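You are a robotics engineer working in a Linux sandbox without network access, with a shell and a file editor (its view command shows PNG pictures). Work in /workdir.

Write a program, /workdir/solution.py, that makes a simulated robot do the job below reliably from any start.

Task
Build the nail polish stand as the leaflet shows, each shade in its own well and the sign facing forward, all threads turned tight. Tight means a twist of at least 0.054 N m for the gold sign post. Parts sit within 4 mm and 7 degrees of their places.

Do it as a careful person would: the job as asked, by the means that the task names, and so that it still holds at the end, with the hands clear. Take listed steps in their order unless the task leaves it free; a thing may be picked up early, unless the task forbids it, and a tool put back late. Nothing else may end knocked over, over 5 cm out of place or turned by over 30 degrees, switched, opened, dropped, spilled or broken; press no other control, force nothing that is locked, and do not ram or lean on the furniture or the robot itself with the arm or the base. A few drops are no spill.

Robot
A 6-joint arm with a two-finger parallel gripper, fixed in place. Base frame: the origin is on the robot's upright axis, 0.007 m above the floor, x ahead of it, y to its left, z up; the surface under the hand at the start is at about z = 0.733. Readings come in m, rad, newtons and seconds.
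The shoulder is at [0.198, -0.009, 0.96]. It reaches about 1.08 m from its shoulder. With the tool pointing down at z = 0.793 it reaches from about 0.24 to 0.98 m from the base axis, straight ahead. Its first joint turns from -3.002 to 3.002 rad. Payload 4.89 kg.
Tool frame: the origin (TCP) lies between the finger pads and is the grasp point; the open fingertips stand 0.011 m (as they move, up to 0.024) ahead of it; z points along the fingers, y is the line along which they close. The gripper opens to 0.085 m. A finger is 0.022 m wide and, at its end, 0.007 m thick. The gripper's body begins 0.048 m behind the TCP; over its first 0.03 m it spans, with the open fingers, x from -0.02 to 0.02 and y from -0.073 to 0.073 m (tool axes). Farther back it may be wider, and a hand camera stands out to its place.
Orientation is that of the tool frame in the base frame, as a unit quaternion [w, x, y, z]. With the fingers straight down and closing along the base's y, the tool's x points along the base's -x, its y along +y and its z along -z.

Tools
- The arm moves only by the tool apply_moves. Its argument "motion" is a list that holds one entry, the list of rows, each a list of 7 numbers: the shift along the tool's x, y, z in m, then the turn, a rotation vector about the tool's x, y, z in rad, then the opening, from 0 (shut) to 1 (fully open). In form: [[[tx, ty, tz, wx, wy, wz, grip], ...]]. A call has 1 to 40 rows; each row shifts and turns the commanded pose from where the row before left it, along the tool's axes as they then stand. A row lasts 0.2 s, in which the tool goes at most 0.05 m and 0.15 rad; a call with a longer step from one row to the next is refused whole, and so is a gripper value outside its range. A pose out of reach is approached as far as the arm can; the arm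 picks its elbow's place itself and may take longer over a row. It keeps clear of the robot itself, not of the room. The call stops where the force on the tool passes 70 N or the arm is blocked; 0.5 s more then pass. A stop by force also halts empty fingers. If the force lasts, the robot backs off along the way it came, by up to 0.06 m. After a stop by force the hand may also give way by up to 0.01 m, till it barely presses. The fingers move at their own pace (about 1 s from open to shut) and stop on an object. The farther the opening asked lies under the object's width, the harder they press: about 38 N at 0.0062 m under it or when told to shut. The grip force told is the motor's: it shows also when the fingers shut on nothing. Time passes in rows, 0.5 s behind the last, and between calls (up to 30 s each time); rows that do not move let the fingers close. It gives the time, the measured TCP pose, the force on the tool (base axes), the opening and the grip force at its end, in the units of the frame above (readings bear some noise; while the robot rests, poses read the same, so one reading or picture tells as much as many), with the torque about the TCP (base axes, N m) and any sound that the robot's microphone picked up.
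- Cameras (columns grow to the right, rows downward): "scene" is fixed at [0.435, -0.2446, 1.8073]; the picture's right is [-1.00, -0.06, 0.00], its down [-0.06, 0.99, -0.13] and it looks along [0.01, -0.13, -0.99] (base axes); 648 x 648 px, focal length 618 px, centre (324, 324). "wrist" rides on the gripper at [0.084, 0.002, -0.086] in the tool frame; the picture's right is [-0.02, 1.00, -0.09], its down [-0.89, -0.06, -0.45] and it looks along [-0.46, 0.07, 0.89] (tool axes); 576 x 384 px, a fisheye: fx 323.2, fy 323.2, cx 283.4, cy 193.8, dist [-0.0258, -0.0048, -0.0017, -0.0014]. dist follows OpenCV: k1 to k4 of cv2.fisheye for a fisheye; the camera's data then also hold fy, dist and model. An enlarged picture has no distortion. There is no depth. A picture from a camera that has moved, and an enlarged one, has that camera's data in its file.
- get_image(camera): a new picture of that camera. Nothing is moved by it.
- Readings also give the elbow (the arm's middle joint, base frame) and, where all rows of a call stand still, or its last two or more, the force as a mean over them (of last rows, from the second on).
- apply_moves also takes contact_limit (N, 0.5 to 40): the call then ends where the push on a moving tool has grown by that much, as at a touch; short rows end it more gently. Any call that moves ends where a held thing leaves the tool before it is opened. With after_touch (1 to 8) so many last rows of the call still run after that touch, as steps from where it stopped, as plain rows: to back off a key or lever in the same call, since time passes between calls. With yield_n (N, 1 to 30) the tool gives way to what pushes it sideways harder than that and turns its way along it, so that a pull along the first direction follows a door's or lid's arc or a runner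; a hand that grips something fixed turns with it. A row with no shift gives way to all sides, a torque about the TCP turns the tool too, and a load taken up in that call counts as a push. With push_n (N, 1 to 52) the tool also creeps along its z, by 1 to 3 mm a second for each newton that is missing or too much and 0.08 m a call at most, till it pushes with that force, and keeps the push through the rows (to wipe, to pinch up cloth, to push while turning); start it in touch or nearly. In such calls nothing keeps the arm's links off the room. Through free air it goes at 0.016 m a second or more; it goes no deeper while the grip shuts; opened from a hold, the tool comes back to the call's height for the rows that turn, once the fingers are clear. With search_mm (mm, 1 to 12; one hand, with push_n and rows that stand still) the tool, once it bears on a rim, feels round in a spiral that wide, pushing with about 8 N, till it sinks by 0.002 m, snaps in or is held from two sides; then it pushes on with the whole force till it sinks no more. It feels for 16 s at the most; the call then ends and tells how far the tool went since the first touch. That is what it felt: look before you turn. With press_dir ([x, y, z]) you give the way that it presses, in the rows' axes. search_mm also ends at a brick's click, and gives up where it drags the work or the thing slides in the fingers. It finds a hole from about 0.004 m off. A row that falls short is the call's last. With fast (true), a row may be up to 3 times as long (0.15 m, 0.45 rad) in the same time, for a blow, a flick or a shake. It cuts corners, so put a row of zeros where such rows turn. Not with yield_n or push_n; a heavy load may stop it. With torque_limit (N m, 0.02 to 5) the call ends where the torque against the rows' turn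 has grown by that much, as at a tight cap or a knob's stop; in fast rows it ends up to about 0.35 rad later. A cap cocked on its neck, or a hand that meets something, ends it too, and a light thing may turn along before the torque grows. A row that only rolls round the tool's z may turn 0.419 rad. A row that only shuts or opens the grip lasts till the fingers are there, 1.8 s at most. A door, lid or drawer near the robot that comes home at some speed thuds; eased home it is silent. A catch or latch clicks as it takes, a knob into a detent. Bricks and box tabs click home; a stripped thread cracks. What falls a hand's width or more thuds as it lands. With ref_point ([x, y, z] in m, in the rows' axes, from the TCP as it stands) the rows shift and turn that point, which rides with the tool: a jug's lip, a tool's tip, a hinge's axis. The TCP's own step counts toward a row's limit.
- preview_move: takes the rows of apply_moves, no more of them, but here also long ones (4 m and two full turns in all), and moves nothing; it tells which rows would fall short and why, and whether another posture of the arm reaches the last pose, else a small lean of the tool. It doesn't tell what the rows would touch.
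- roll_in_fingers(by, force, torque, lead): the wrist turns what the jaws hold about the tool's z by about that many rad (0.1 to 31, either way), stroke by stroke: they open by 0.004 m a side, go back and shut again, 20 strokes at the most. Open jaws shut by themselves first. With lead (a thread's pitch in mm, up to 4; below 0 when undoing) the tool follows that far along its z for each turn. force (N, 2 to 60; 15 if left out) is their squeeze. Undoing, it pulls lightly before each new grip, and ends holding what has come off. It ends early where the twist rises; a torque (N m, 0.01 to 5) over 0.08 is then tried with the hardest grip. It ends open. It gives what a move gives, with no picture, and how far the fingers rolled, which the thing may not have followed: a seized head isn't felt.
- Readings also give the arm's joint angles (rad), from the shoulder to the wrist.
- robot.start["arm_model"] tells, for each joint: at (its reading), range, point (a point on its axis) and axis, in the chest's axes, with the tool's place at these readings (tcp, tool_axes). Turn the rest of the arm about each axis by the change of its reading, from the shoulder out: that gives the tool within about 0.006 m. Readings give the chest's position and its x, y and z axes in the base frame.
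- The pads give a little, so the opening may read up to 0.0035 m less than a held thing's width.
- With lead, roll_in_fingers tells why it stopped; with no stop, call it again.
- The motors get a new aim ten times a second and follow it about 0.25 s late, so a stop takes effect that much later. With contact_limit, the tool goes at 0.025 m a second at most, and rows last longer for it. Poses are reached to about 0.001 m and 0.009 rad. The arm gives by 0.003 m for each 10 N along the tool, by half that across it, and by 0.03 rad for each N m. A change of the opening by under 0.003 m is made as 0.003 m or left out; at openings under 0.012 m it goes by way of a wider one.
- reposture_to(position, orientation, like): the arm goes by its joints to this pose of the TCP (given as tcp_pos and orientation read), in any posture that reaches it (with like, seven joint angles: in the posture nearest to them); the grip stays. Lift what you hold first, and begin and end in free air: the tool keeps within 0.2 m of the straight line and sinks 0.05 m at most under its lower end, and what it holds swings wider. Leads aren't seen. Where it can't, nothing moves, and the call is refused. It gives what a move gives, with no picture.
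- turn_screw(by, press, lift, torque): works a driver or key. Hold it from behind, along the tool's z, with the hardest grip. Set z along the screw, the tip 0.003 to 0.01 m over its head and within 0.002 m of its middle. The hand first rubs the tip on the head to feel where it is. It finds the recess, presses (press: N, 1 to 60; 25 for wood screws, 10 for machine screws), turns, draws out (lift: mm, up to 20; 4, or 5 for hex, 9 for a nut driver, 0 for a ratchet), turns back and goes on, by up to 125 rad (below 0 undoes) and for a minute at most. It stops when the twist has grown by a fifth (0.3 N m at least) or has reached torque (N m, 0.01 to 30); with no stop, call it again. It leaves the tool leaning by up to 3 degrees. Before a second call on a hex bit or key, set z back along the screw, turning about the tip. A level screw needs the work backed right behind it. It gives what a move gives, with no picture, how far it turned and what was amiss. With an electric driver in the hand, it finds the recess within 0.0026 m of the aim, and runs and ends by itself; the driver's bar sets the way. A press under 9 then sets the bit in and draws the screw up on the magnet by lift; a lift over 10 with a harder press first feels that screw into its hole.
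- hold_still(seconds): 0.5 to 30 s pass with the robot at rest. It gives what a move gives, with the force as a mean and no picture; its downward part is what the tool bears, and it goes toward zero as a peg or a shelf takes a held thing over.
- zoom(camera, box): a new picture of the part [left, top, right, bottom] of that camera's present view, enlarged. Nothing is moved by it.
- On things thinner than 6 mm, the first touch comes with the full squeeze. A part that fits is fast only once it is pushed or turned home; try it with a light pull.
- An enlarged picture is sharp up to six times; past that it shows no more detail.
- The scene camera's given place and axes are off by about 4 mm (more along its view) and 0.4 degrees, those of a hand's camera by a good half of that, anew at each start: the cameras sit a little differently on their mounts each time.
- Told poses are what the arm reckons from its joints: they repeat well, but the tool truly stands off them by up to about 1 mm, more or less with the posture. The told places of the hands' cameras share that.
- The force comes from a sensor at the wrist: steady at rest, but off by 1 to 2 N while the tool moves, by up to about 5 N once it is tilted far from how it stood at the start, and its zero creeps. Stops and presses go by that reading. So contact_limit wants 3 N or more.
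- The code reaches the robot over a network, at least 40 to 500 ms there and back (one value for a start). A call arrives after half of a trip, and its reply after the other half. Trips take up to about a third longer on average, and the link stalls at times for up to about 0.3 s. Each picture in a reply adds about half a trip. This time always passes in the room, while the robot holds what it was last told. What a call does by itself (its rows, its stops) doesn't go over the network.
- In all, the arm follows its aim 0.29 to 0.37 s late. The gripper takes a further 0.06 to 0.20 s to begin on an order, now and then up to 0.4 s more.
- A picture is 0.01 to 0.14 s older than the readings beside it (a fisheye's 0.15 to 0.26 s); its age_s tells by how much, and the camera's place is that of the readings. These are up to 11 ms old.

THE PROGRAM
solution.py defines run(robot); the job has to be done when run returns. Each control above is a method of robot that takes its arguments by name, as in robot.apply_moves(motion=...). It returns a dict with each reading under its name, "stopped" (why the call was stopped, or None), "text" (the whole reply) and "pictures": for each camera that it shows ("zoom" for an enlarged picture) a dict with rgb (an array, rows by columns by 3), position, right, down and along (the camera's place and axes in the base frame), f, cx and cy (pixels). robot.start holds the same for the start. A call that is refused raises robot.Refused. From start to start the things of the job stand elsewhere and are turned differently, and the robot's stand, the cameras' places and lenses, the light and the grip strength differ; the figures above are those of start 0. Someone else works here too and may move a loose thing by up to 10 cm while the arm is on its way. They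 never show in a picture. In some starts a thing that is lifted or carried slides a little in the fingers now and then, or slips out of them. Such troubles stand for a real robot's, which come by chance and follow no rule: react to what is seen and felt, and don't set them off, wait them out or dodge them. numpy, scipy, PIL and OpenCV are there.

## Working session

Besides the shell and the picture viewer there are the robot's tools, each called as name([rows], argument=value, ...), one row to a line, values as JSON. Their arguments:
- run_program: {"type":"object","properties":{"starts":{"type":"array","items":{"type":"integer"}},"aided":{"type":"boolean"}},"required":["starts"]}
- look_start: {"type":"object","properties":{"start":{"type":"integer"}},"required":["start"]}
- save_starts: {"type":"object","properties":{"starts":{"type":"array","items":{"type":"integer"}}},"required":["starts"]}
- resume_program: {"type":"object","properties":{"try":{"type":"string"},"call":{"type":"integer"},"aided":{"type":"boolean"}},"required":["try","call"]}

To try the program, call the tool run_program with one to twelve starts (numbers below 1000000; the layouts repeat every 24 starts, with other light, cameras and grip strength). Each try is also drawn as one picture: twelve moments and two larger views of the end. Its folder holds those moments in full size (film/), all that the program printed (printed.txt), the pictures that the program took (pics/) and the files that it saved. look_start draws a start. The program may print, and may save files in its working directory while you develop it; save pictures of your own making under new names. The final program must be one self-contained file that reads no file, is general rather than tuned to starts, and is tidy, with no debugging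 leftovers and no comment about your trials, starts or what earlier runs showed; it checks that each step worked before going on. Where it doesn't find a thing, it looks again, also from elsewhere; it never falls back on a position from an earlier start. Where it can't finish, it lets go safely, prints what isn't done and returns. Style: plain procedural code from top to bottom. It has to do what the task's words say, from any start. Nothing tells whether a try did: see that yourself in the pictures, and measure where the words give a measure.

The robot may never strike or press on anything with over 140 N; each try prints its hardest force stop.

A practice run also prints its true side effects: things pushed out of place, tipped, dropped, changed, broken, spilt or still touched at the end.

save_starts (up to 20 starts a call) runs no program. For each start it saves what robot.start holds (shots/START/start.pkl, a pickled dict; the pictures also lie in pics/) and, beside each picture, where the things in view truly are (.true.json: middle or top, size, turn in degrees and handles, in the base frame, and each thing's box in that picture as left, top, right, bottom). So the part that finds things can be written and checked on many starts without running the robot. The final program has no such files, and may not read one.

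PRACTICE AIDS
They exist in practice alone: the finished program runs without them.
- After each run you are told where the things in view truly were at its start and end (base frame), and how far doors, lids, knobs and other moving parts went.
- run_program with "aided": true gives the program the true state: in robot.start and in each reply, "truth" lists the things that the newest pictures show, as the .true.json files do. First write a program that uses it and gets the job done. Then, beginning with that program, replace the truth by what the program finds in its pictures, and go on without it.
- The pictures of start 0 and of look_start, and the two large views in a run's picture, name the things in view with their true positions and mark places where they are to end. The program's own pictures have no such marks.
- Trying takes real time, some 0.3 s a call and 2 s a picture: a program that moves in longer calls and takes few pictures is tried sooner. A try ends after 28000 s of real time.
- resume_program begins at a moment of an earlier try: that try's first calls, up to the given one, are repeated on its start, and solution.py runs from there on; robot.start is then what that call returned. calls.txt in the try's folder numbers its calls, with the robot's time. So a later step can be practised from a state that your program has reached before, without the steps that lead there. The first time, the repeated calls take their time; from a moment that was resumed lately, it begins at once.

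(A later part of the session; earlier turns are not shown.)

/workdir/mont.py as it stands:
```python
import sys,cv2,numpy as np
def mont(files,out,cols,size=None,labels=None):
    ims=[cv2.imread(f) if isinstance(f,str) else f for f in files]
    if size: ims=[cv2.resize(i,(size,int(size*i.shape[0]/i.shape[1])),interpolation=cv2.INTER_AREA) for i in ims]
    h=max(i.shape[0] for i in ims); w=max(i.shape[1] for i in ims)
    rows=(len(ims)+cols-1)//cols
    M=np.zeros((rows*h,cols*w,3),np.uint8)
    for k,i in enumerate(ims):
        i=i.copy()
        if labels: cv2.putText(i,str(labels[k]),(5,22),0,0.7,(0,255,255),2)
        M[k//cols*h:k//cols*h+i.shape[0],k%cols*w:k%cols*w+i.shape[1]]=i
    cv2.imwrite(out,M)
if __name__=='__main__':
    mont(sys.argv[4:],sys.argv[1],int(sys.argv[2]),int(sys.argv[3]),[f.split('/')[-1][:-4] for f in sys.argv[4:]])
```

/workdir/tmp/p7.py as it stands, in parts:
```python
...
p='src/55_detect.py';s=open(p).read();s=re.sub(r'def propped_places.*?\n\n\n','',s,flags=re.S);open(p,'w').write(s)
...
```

View /workdir/tmp/ev0.png

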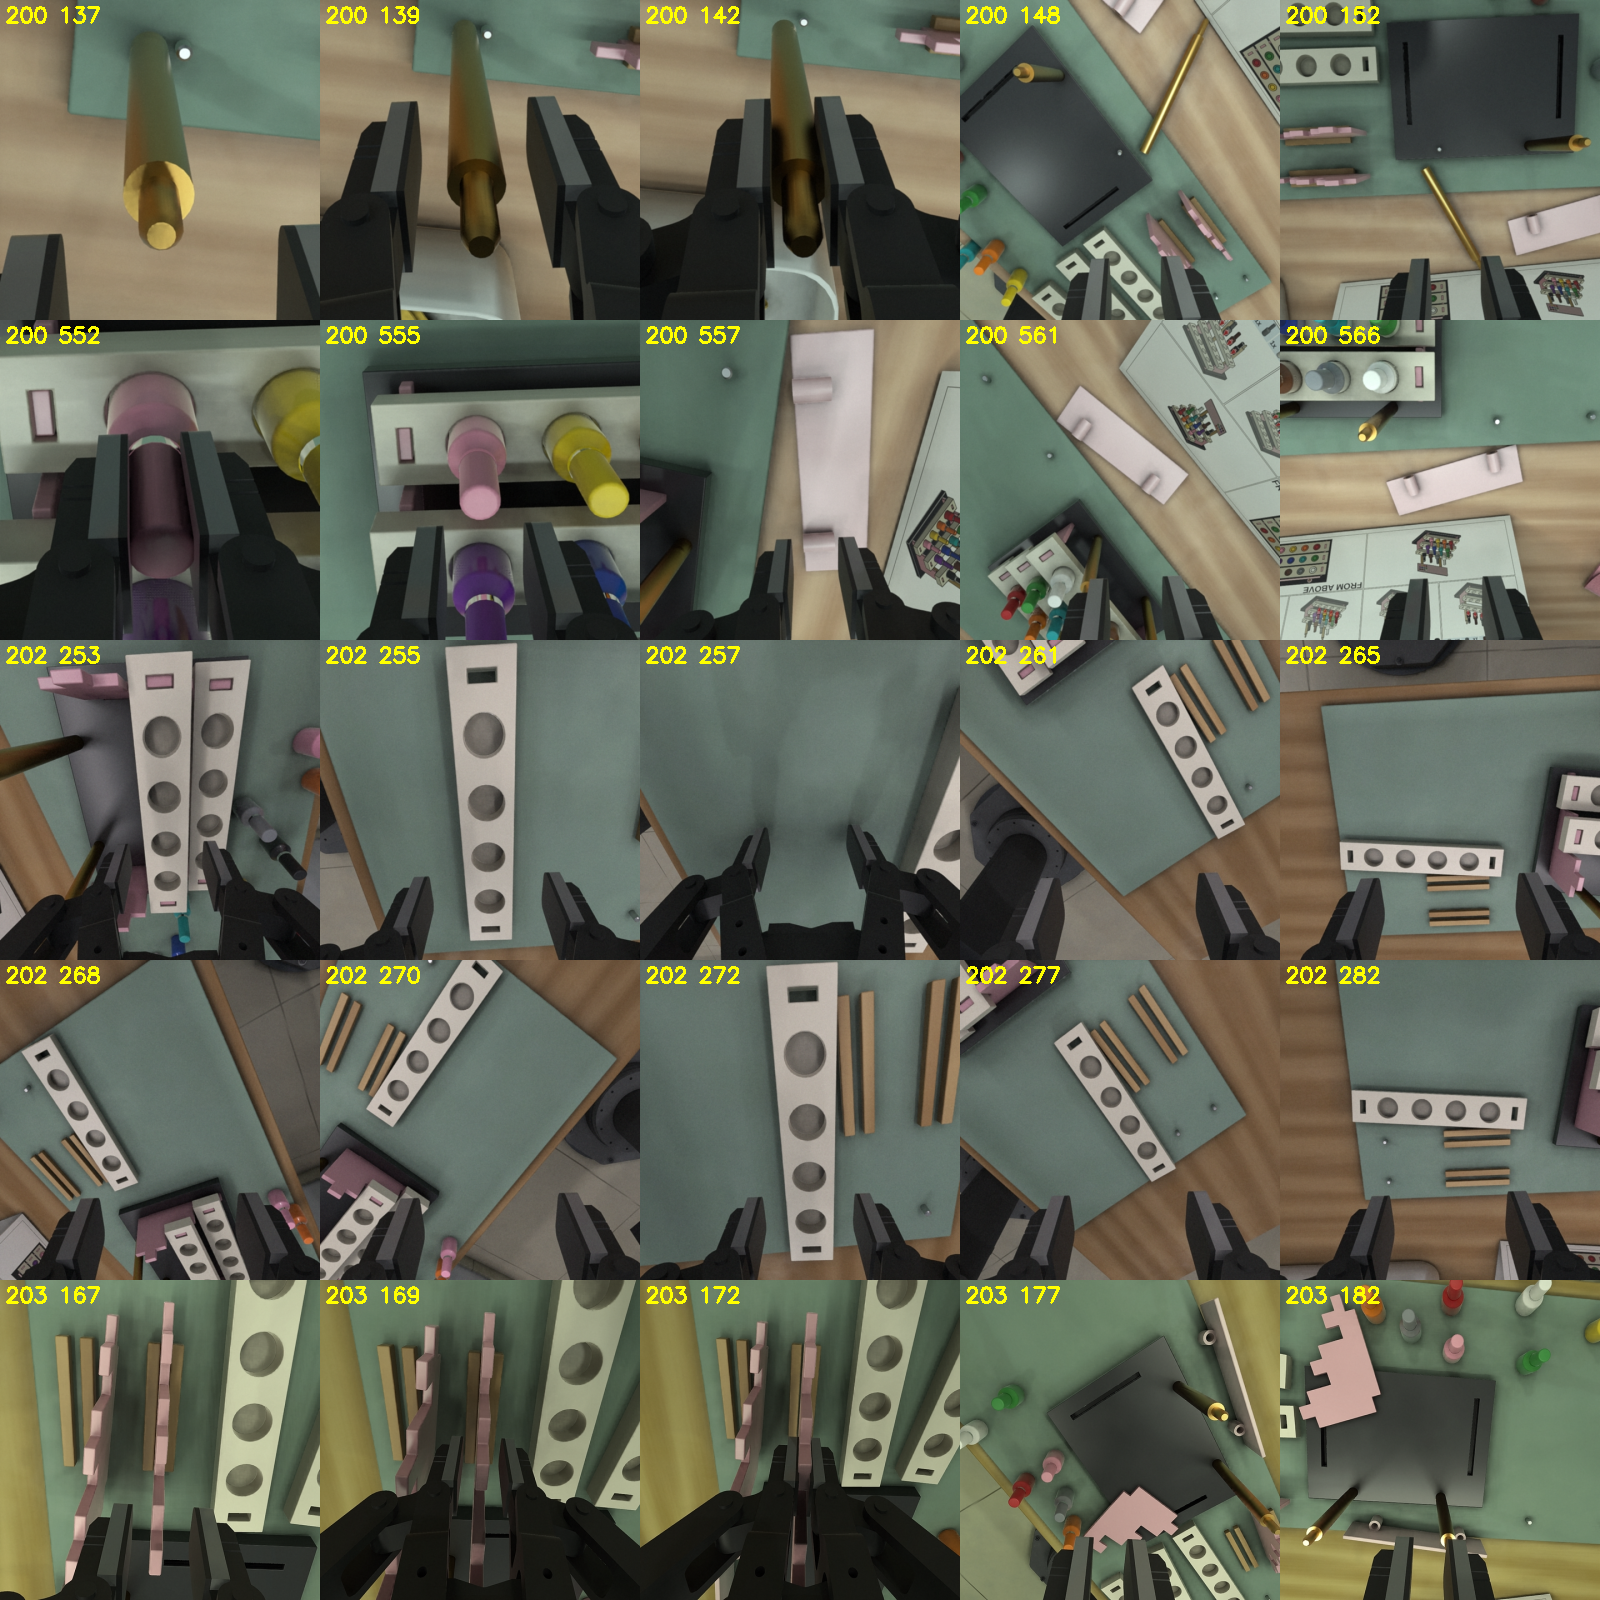

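View /workdir/tmp/ev1.png

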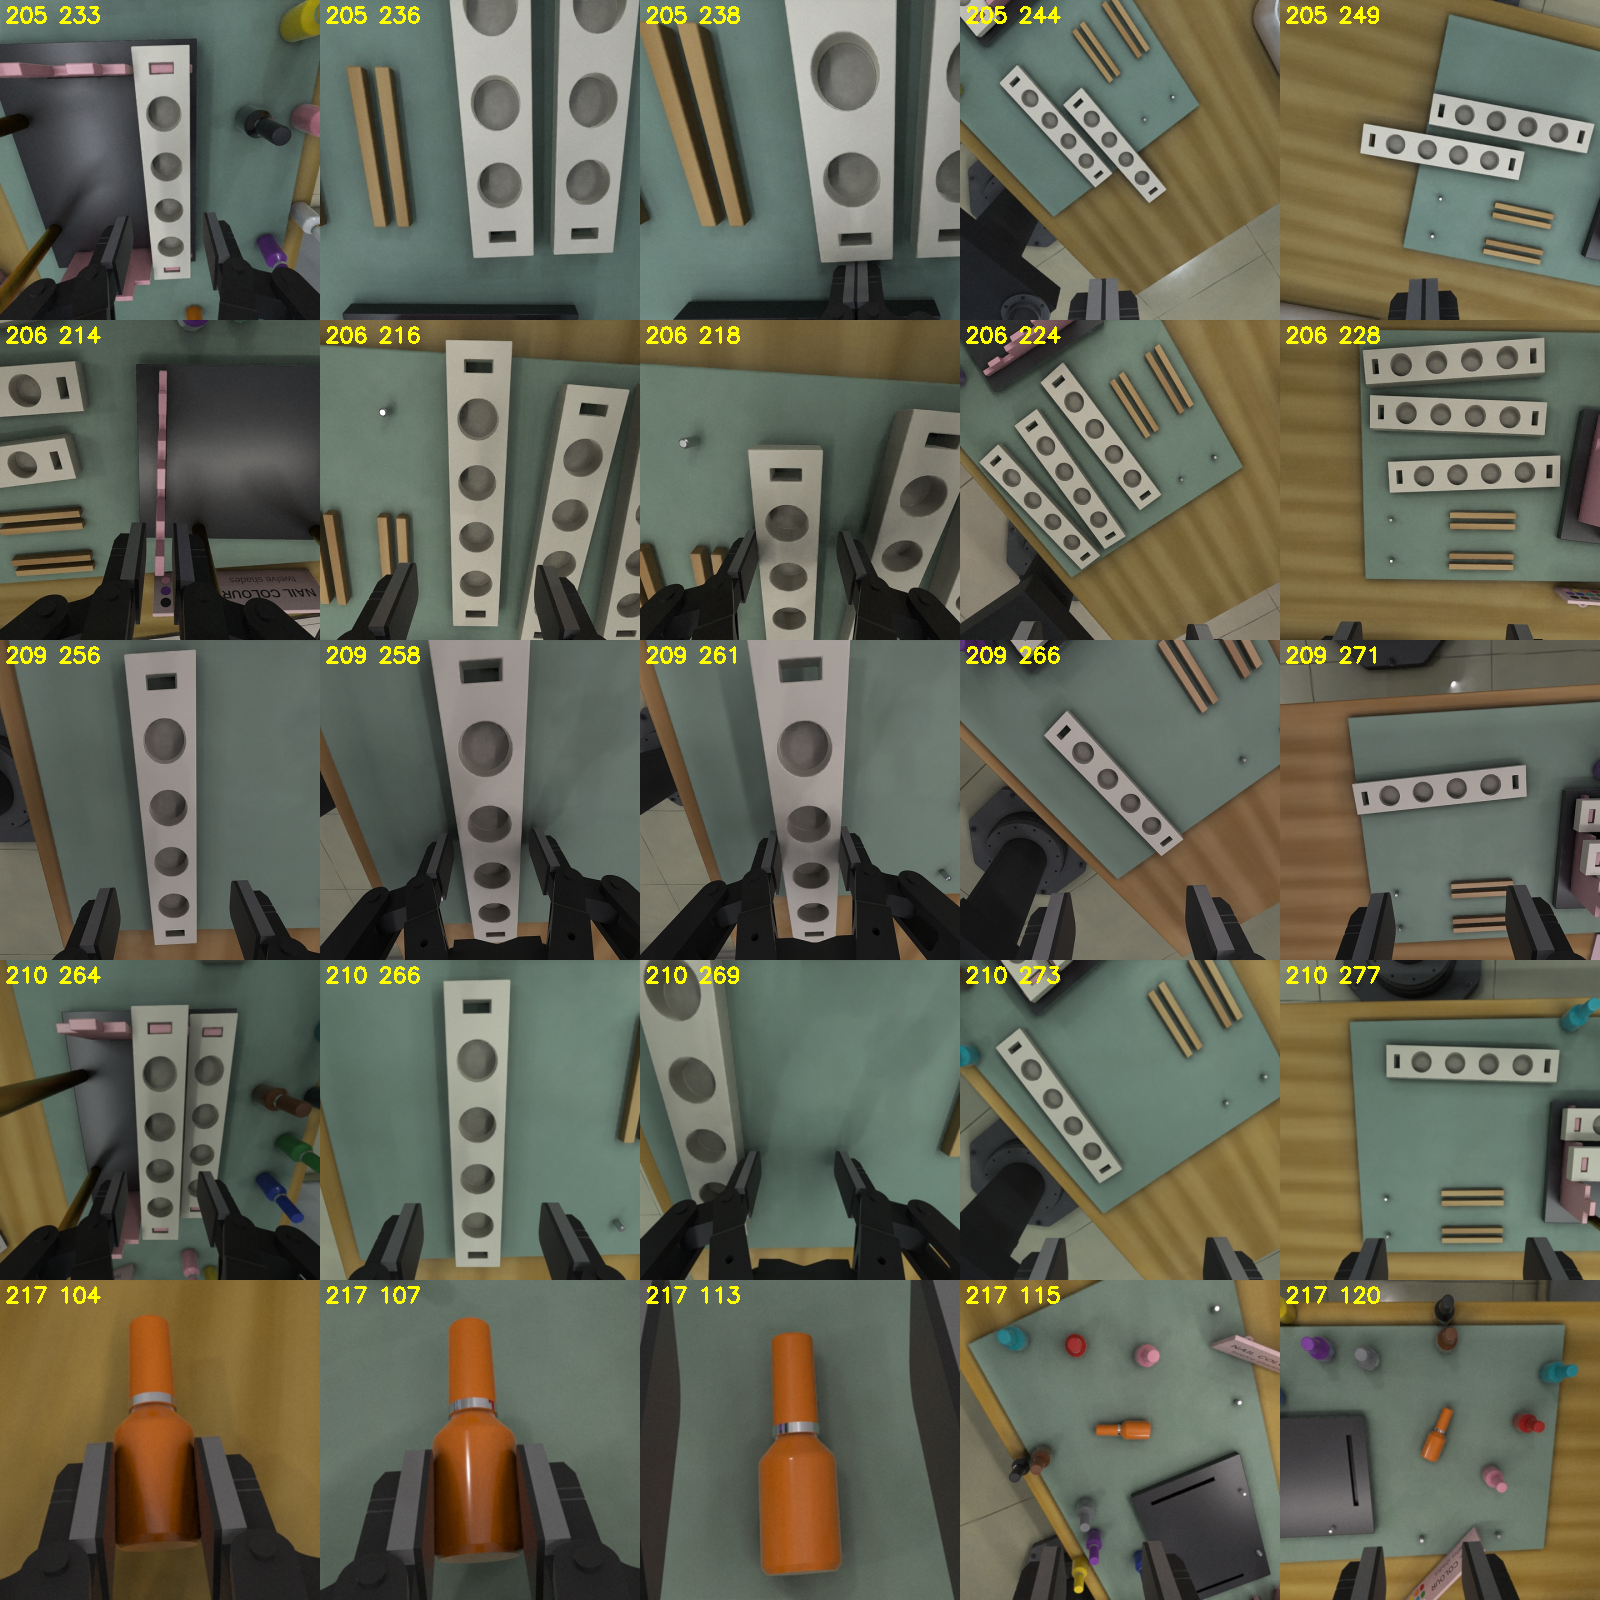

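View /workdir/tmp/ev2.png

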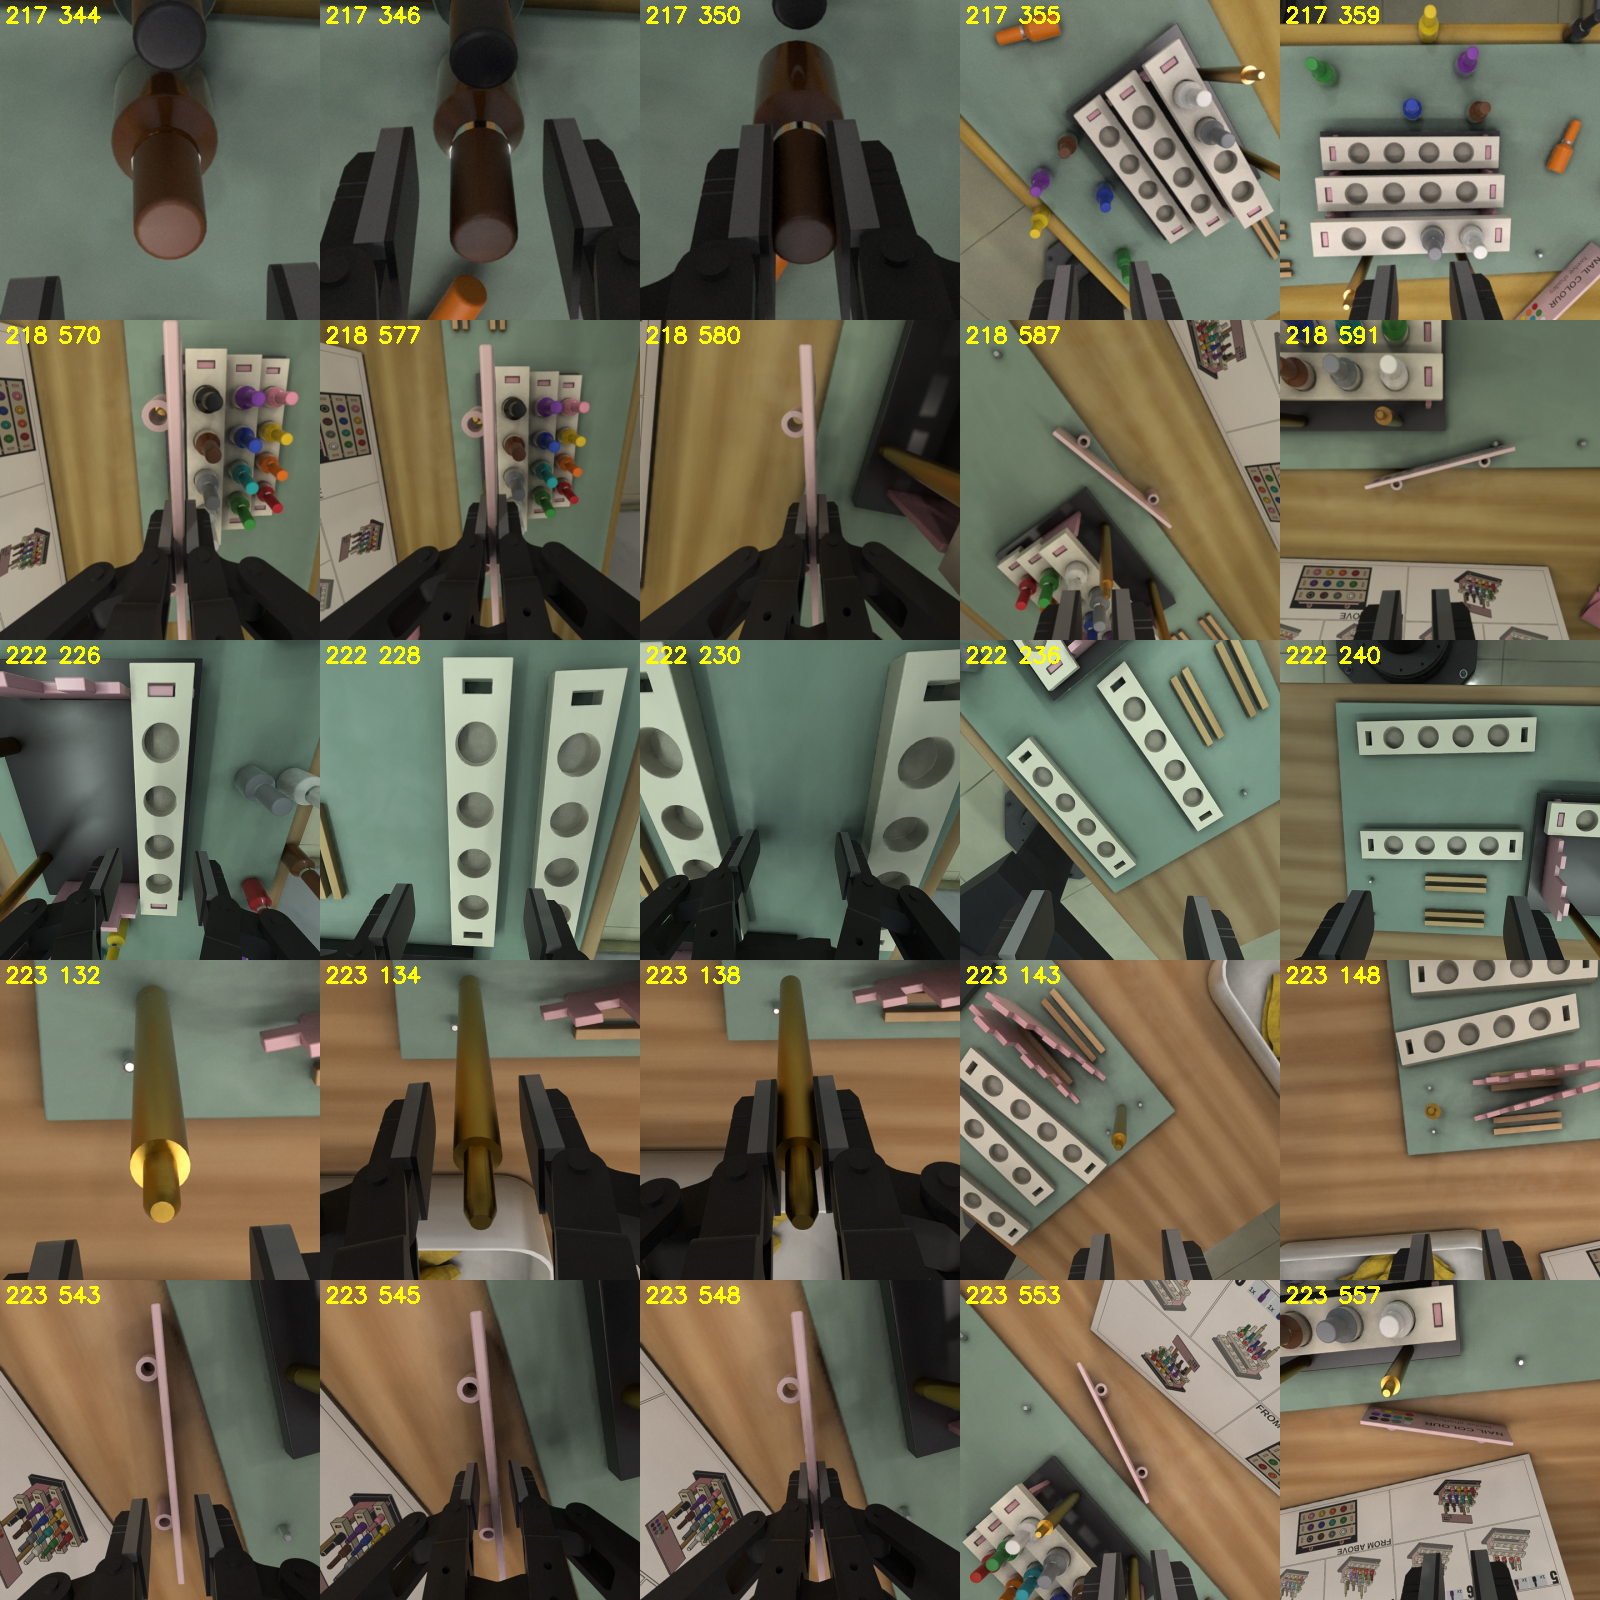

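```bash
cd /workdir
P=runs/042_start218/pics; python3 mont.py tmp/m.png 4 400 $P/519_zoom.png $P/525_zoom.png $P/531_zoom.png $P/539_zoom.png $P/558_zoom.png $P/567_zoom.png $P/608_zoom.png $P/612_zoom.png
cat > tmp/grid.py <<'EOF'
import numpy as np
E={214:"0.437,-0.453,0.799;0.628,-0.456,0.799;0.532,-0.499,0.843;0.532,-0.455,0.812;0.533,-0.41,0.78;0.597,-0.412,0.811;0.554,-0.411,0.811;0.511,-0.41,0.811;0.469,-0.409,0.811;0.597,-0.456,0.842;0.554,-0.454,0.842;0.511,-0.454,0.842;0.468,-0.453,0.842;0.596,-0.5,0.874;0.553,-0.5,0.874;0.51,-0.499,0.874",
215:"0.519,-0.475,0.797;0.333,-0.467,0.797;0.424,-0.516,0.84;0.425,-0.472,0.81;0.427,-0.427,0.779;0.49,-0.43,0.809;0.448,-0.429,0.809;0.406,-0.426,0.809;0.365,-0.425,0.809;0.489,-0.475,0.84;0.447,-0.473,0.84;0.405,-0.47,0.84;0.363,-0.469,0.84;0.487,-0.518,0.87;0.444,-0.516,0.87;0.402,-0.515,0.87",
216:"0.561,-0.396,0.8;0.376,-0.448,0.8;0.481,-0.465,0.844;0.469,-0.422,0.813;0.456,-0.378,0.782;0.518,-0.36,0.813;0.477,-0.373,0.813;0.436,-0.384,0.813;0.395,-0.396,0.813;0.531,-0.404,0.844;0.49,-0.416,0.844;0.449,-0.427,0.844;0.407,-0.439,0.844;0.543,-0.448,0.875;0.502,-0.459,0.875;0.461,-0.471,0.875",
217:"0.53,-0.558,0.815;0.346,-0.531,0.815;0.431,-0.587,0.858;0.444,-0.501,0.797;0.437,-0.545,0.827;0.505,-0.51,0.827;0.464,-0.504,0.827;0.423,-0.498,0.827;0.382,-0.492,0.827;0.5,-0.554,0.857;0.457,-0.548,0.857;0.416,-0.542,0.857;0.375,-0.536,0.857;0.493,-0.596,0.888;0.452,-0.59,0.888;0.41,-0.585,0.888",
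218:"0.555,-0.484,0.798;0.368,-0.481,0.798;0.462,-0.483,0.81;0.462,-0.438,0.78;0.461,-0.526,0.841;0.526,-0.44,0.81;0.484,-0.439,0.81;0.442,-0.438,0.81;0.4,-0.437,0.81;0.525,-0.483,0.84;0.483,-0.483,0.84;0.44,-0.482,0.84;0.398,-0.482,0.84;0.524,-0.527,0.871;0.481,-0.526,0.871;0.439,-0.526,0.871",
219:"0.502,-0.467,0.804;0.306,-0.46,0.804;0.404,-0.464,0.817;0.403,-0.509,0.848;0.406,-0.418,0.785;0.471,-0.421,0.816;0.427,-0.419,0.816;0.383,-0.417,0.816;0.34,-0.416,0.816;0.469,-0.467,0.848;0.425,-0.465,0.848;0.382,-0.464,0.848;0.338,-0.461,0.848;0.468,-0.512,0.88;0.424,-0.511,0.88;0.381,-0.508,0.88",
220:"0.216,-0.484,0.816;0.41,-0.511,0.816;0.307,-0.543,0.86;0.314,-0.498,0.829;0.32,-0.452,0.797;0.385,-0.462,0.828;0.342,-0.455,0.828;0.299,-0.449,0.828;0.255,-0.443,0.828;0.379,-0.506,0.86;0.336,-0.501,0.86;0.292,-0.495,0.86;0.249,-0.488,0.86;0.373,-0.553,0.892;0.329,-0.546,0.892;0.285,-0.539,0.892",
221:"0.563,-0.463,0.8;0.374,-0.476,0.8;0.466,-0.425,0.782;0.472,-0.514,0.844;0.469,-0.47,0.813;0.529,-0.421,0.812;0.487,-0.424,0.812;0.446,-0.427,0.812;0.402,-0.429,0.812;0.533,-0.465,0.843;0.49,-0.468,0.843;0.449,-0.471,0.843;0.406,-0.473,0.843;0.535,-0.511,0.874;0.493,-0.513,0.874;0.451,-0.516,0.874",
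222:"0.305,-0.488,0.812;0.496,-0.489,0.812;0.4,-0.533,0.856;0.401,-0.488,0.825;0.401,-0.444,0.794;0.465,-0.444,0.824;0.422,-0.444,0.824;0.38,-0.443,0.824;0.337,-0.444,0.824;0.464,-0.488,0.855;0.422,-0.488,0.855;0.379,-0.487,0.855;0.336,-0.487,0.855;0.464,-0.533,0.886;0.421,-0.532,0.886;0.378,-0.533,0.886",
223:"0.293,-0.604,0.805;0.485,-0.623,0.805;0.393,-0.568,0.786;0.385,-0.658,0.849;0.388,-0.613,0.817;0.458,-0.574,0.817;0.415,-0.57,0.817;0.372,-0.565,0.817;0.328,-0.562,0.817;0.452,-0.619,0.848;0.409,-0.615,0.848;0.367,-0.611,0.848;0.323,-0.607,0.848;0.448,-0.665,0.88;0.406,-0.66,0.88;0.362,-0.656,0.88"}
for s,t in E.items():
    P=np.array([[float(v) for v in p.split(',')] for p in t.split(';')])
    sides=P[:2][np.argsort(P[:2,0])]; rails=P[2:5][np.argsort(P[2:5,2])]; B=P[5:]
    u=sides[1]-sides[0]; u/=np.linalg.norm(u)
    pitch=np.mean([np.linalg.norm(B[0]-B[3]),np.linalg.norm(B[4]-B[7])])/3
    off=np.array([B[k]-(rails[k//4]+u*pitch*(1.5-k%4)) for k in range(11)])
    print(s,'bottle off well, mm: %.1f'%(1e3*np.linalg.norm(off[:,:2],axis=1).max()),'height spread %.1f'%(1e3*np.ptp(off[:,2])),'rail off centre %.1f'%(1e3*abs((rails-sides.mean(0))@u).max()))
EOF
python3 tmp/grid.py; md5sum solution.py final_v9.py runs/042_start223/solution.py; grep -n -E "open\(|pickle|truth|imwrite|start[0-9]" solution.py; grep -n "print(" solution.py
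```

```text
214 bottle off well, mm: 1.5 height spread 1.0 rail off centre 0.5
215 bottle off well, mm: 1.4 height spread 0.0 rail off centre 1.0
216 bottle off well, mm: 1.1 height spread 0.0 rail off centre 0.5
217 bottle off well, mm: 1.1 height spread 0.0 rail off centre 0.9
218 bottle off well, mm: 1.3 height spread 0.0 rail off centre 0.5
219 bottle off well, mm: 1.5 height spread 1.0 rail off centre 0.6
220 bottle off well, mm: 1.4 height spread 1.0 rail off centre 1.1
221 bottle off well, mm: 1.4 height spread 0.0 rail off centre 0.6
222 bottle off well, mm: 1.2 height spread 0.0 rail off centre 0.5
223 bottle off well, mm: 1.8 height spread 0.0 rail off centre 1.0
84aa440439cdef9365ca90d2e321a46c  solution.py
84aa440439cdef9365ca90d2e321a46c  final_v9.py
84aa440439cdef9365ca90d2e321a46c  runs/042_start223/solution.py
2032:        print("The stand is built.")
2035:        print(f"Stopped: {trouble}. Not done: {', '.join(undone)}.")
```

View /workdir/tmp/m.png

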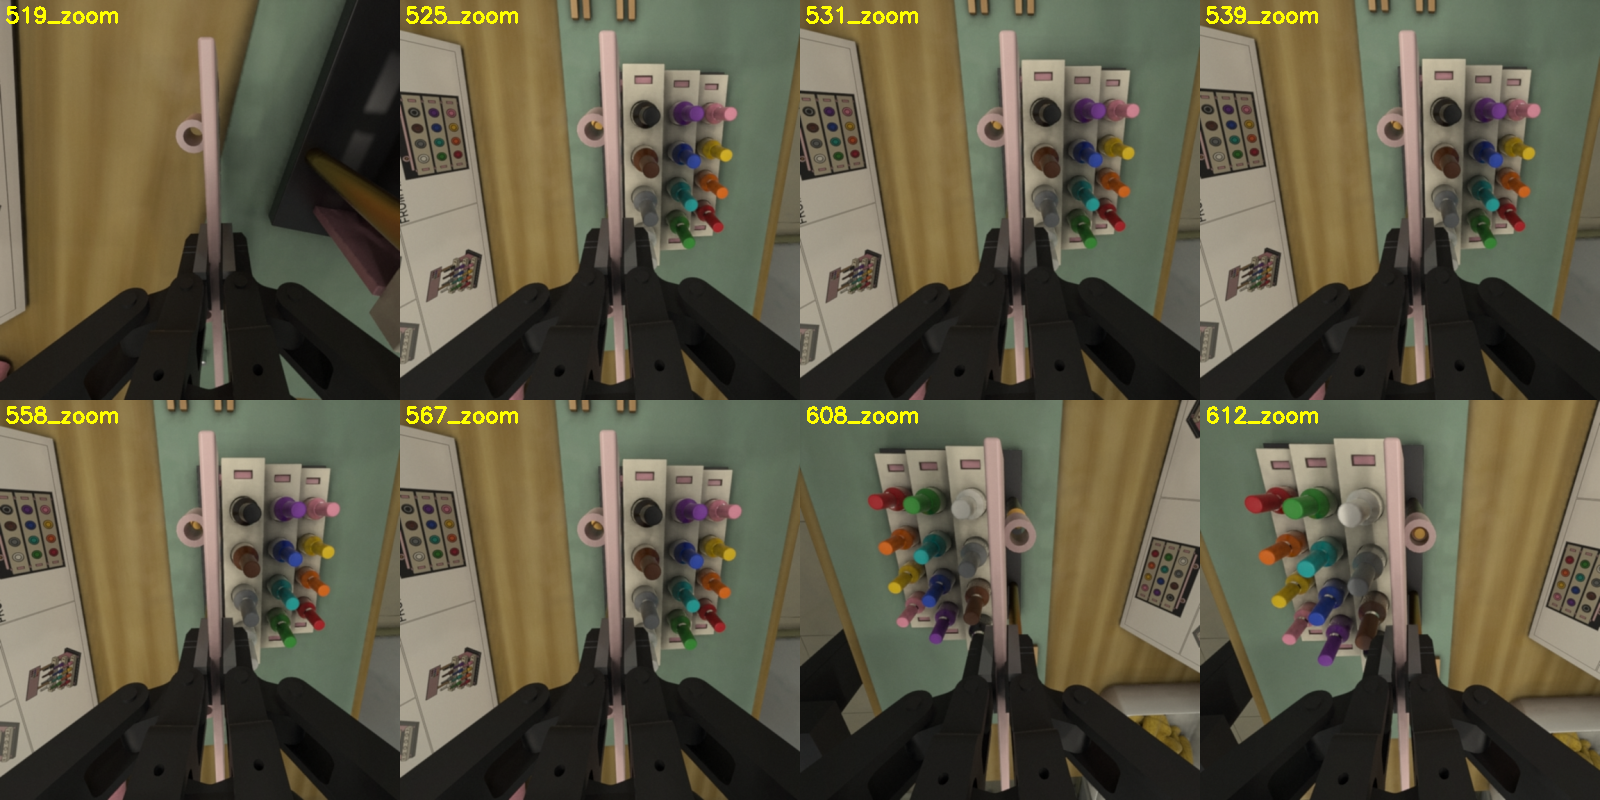

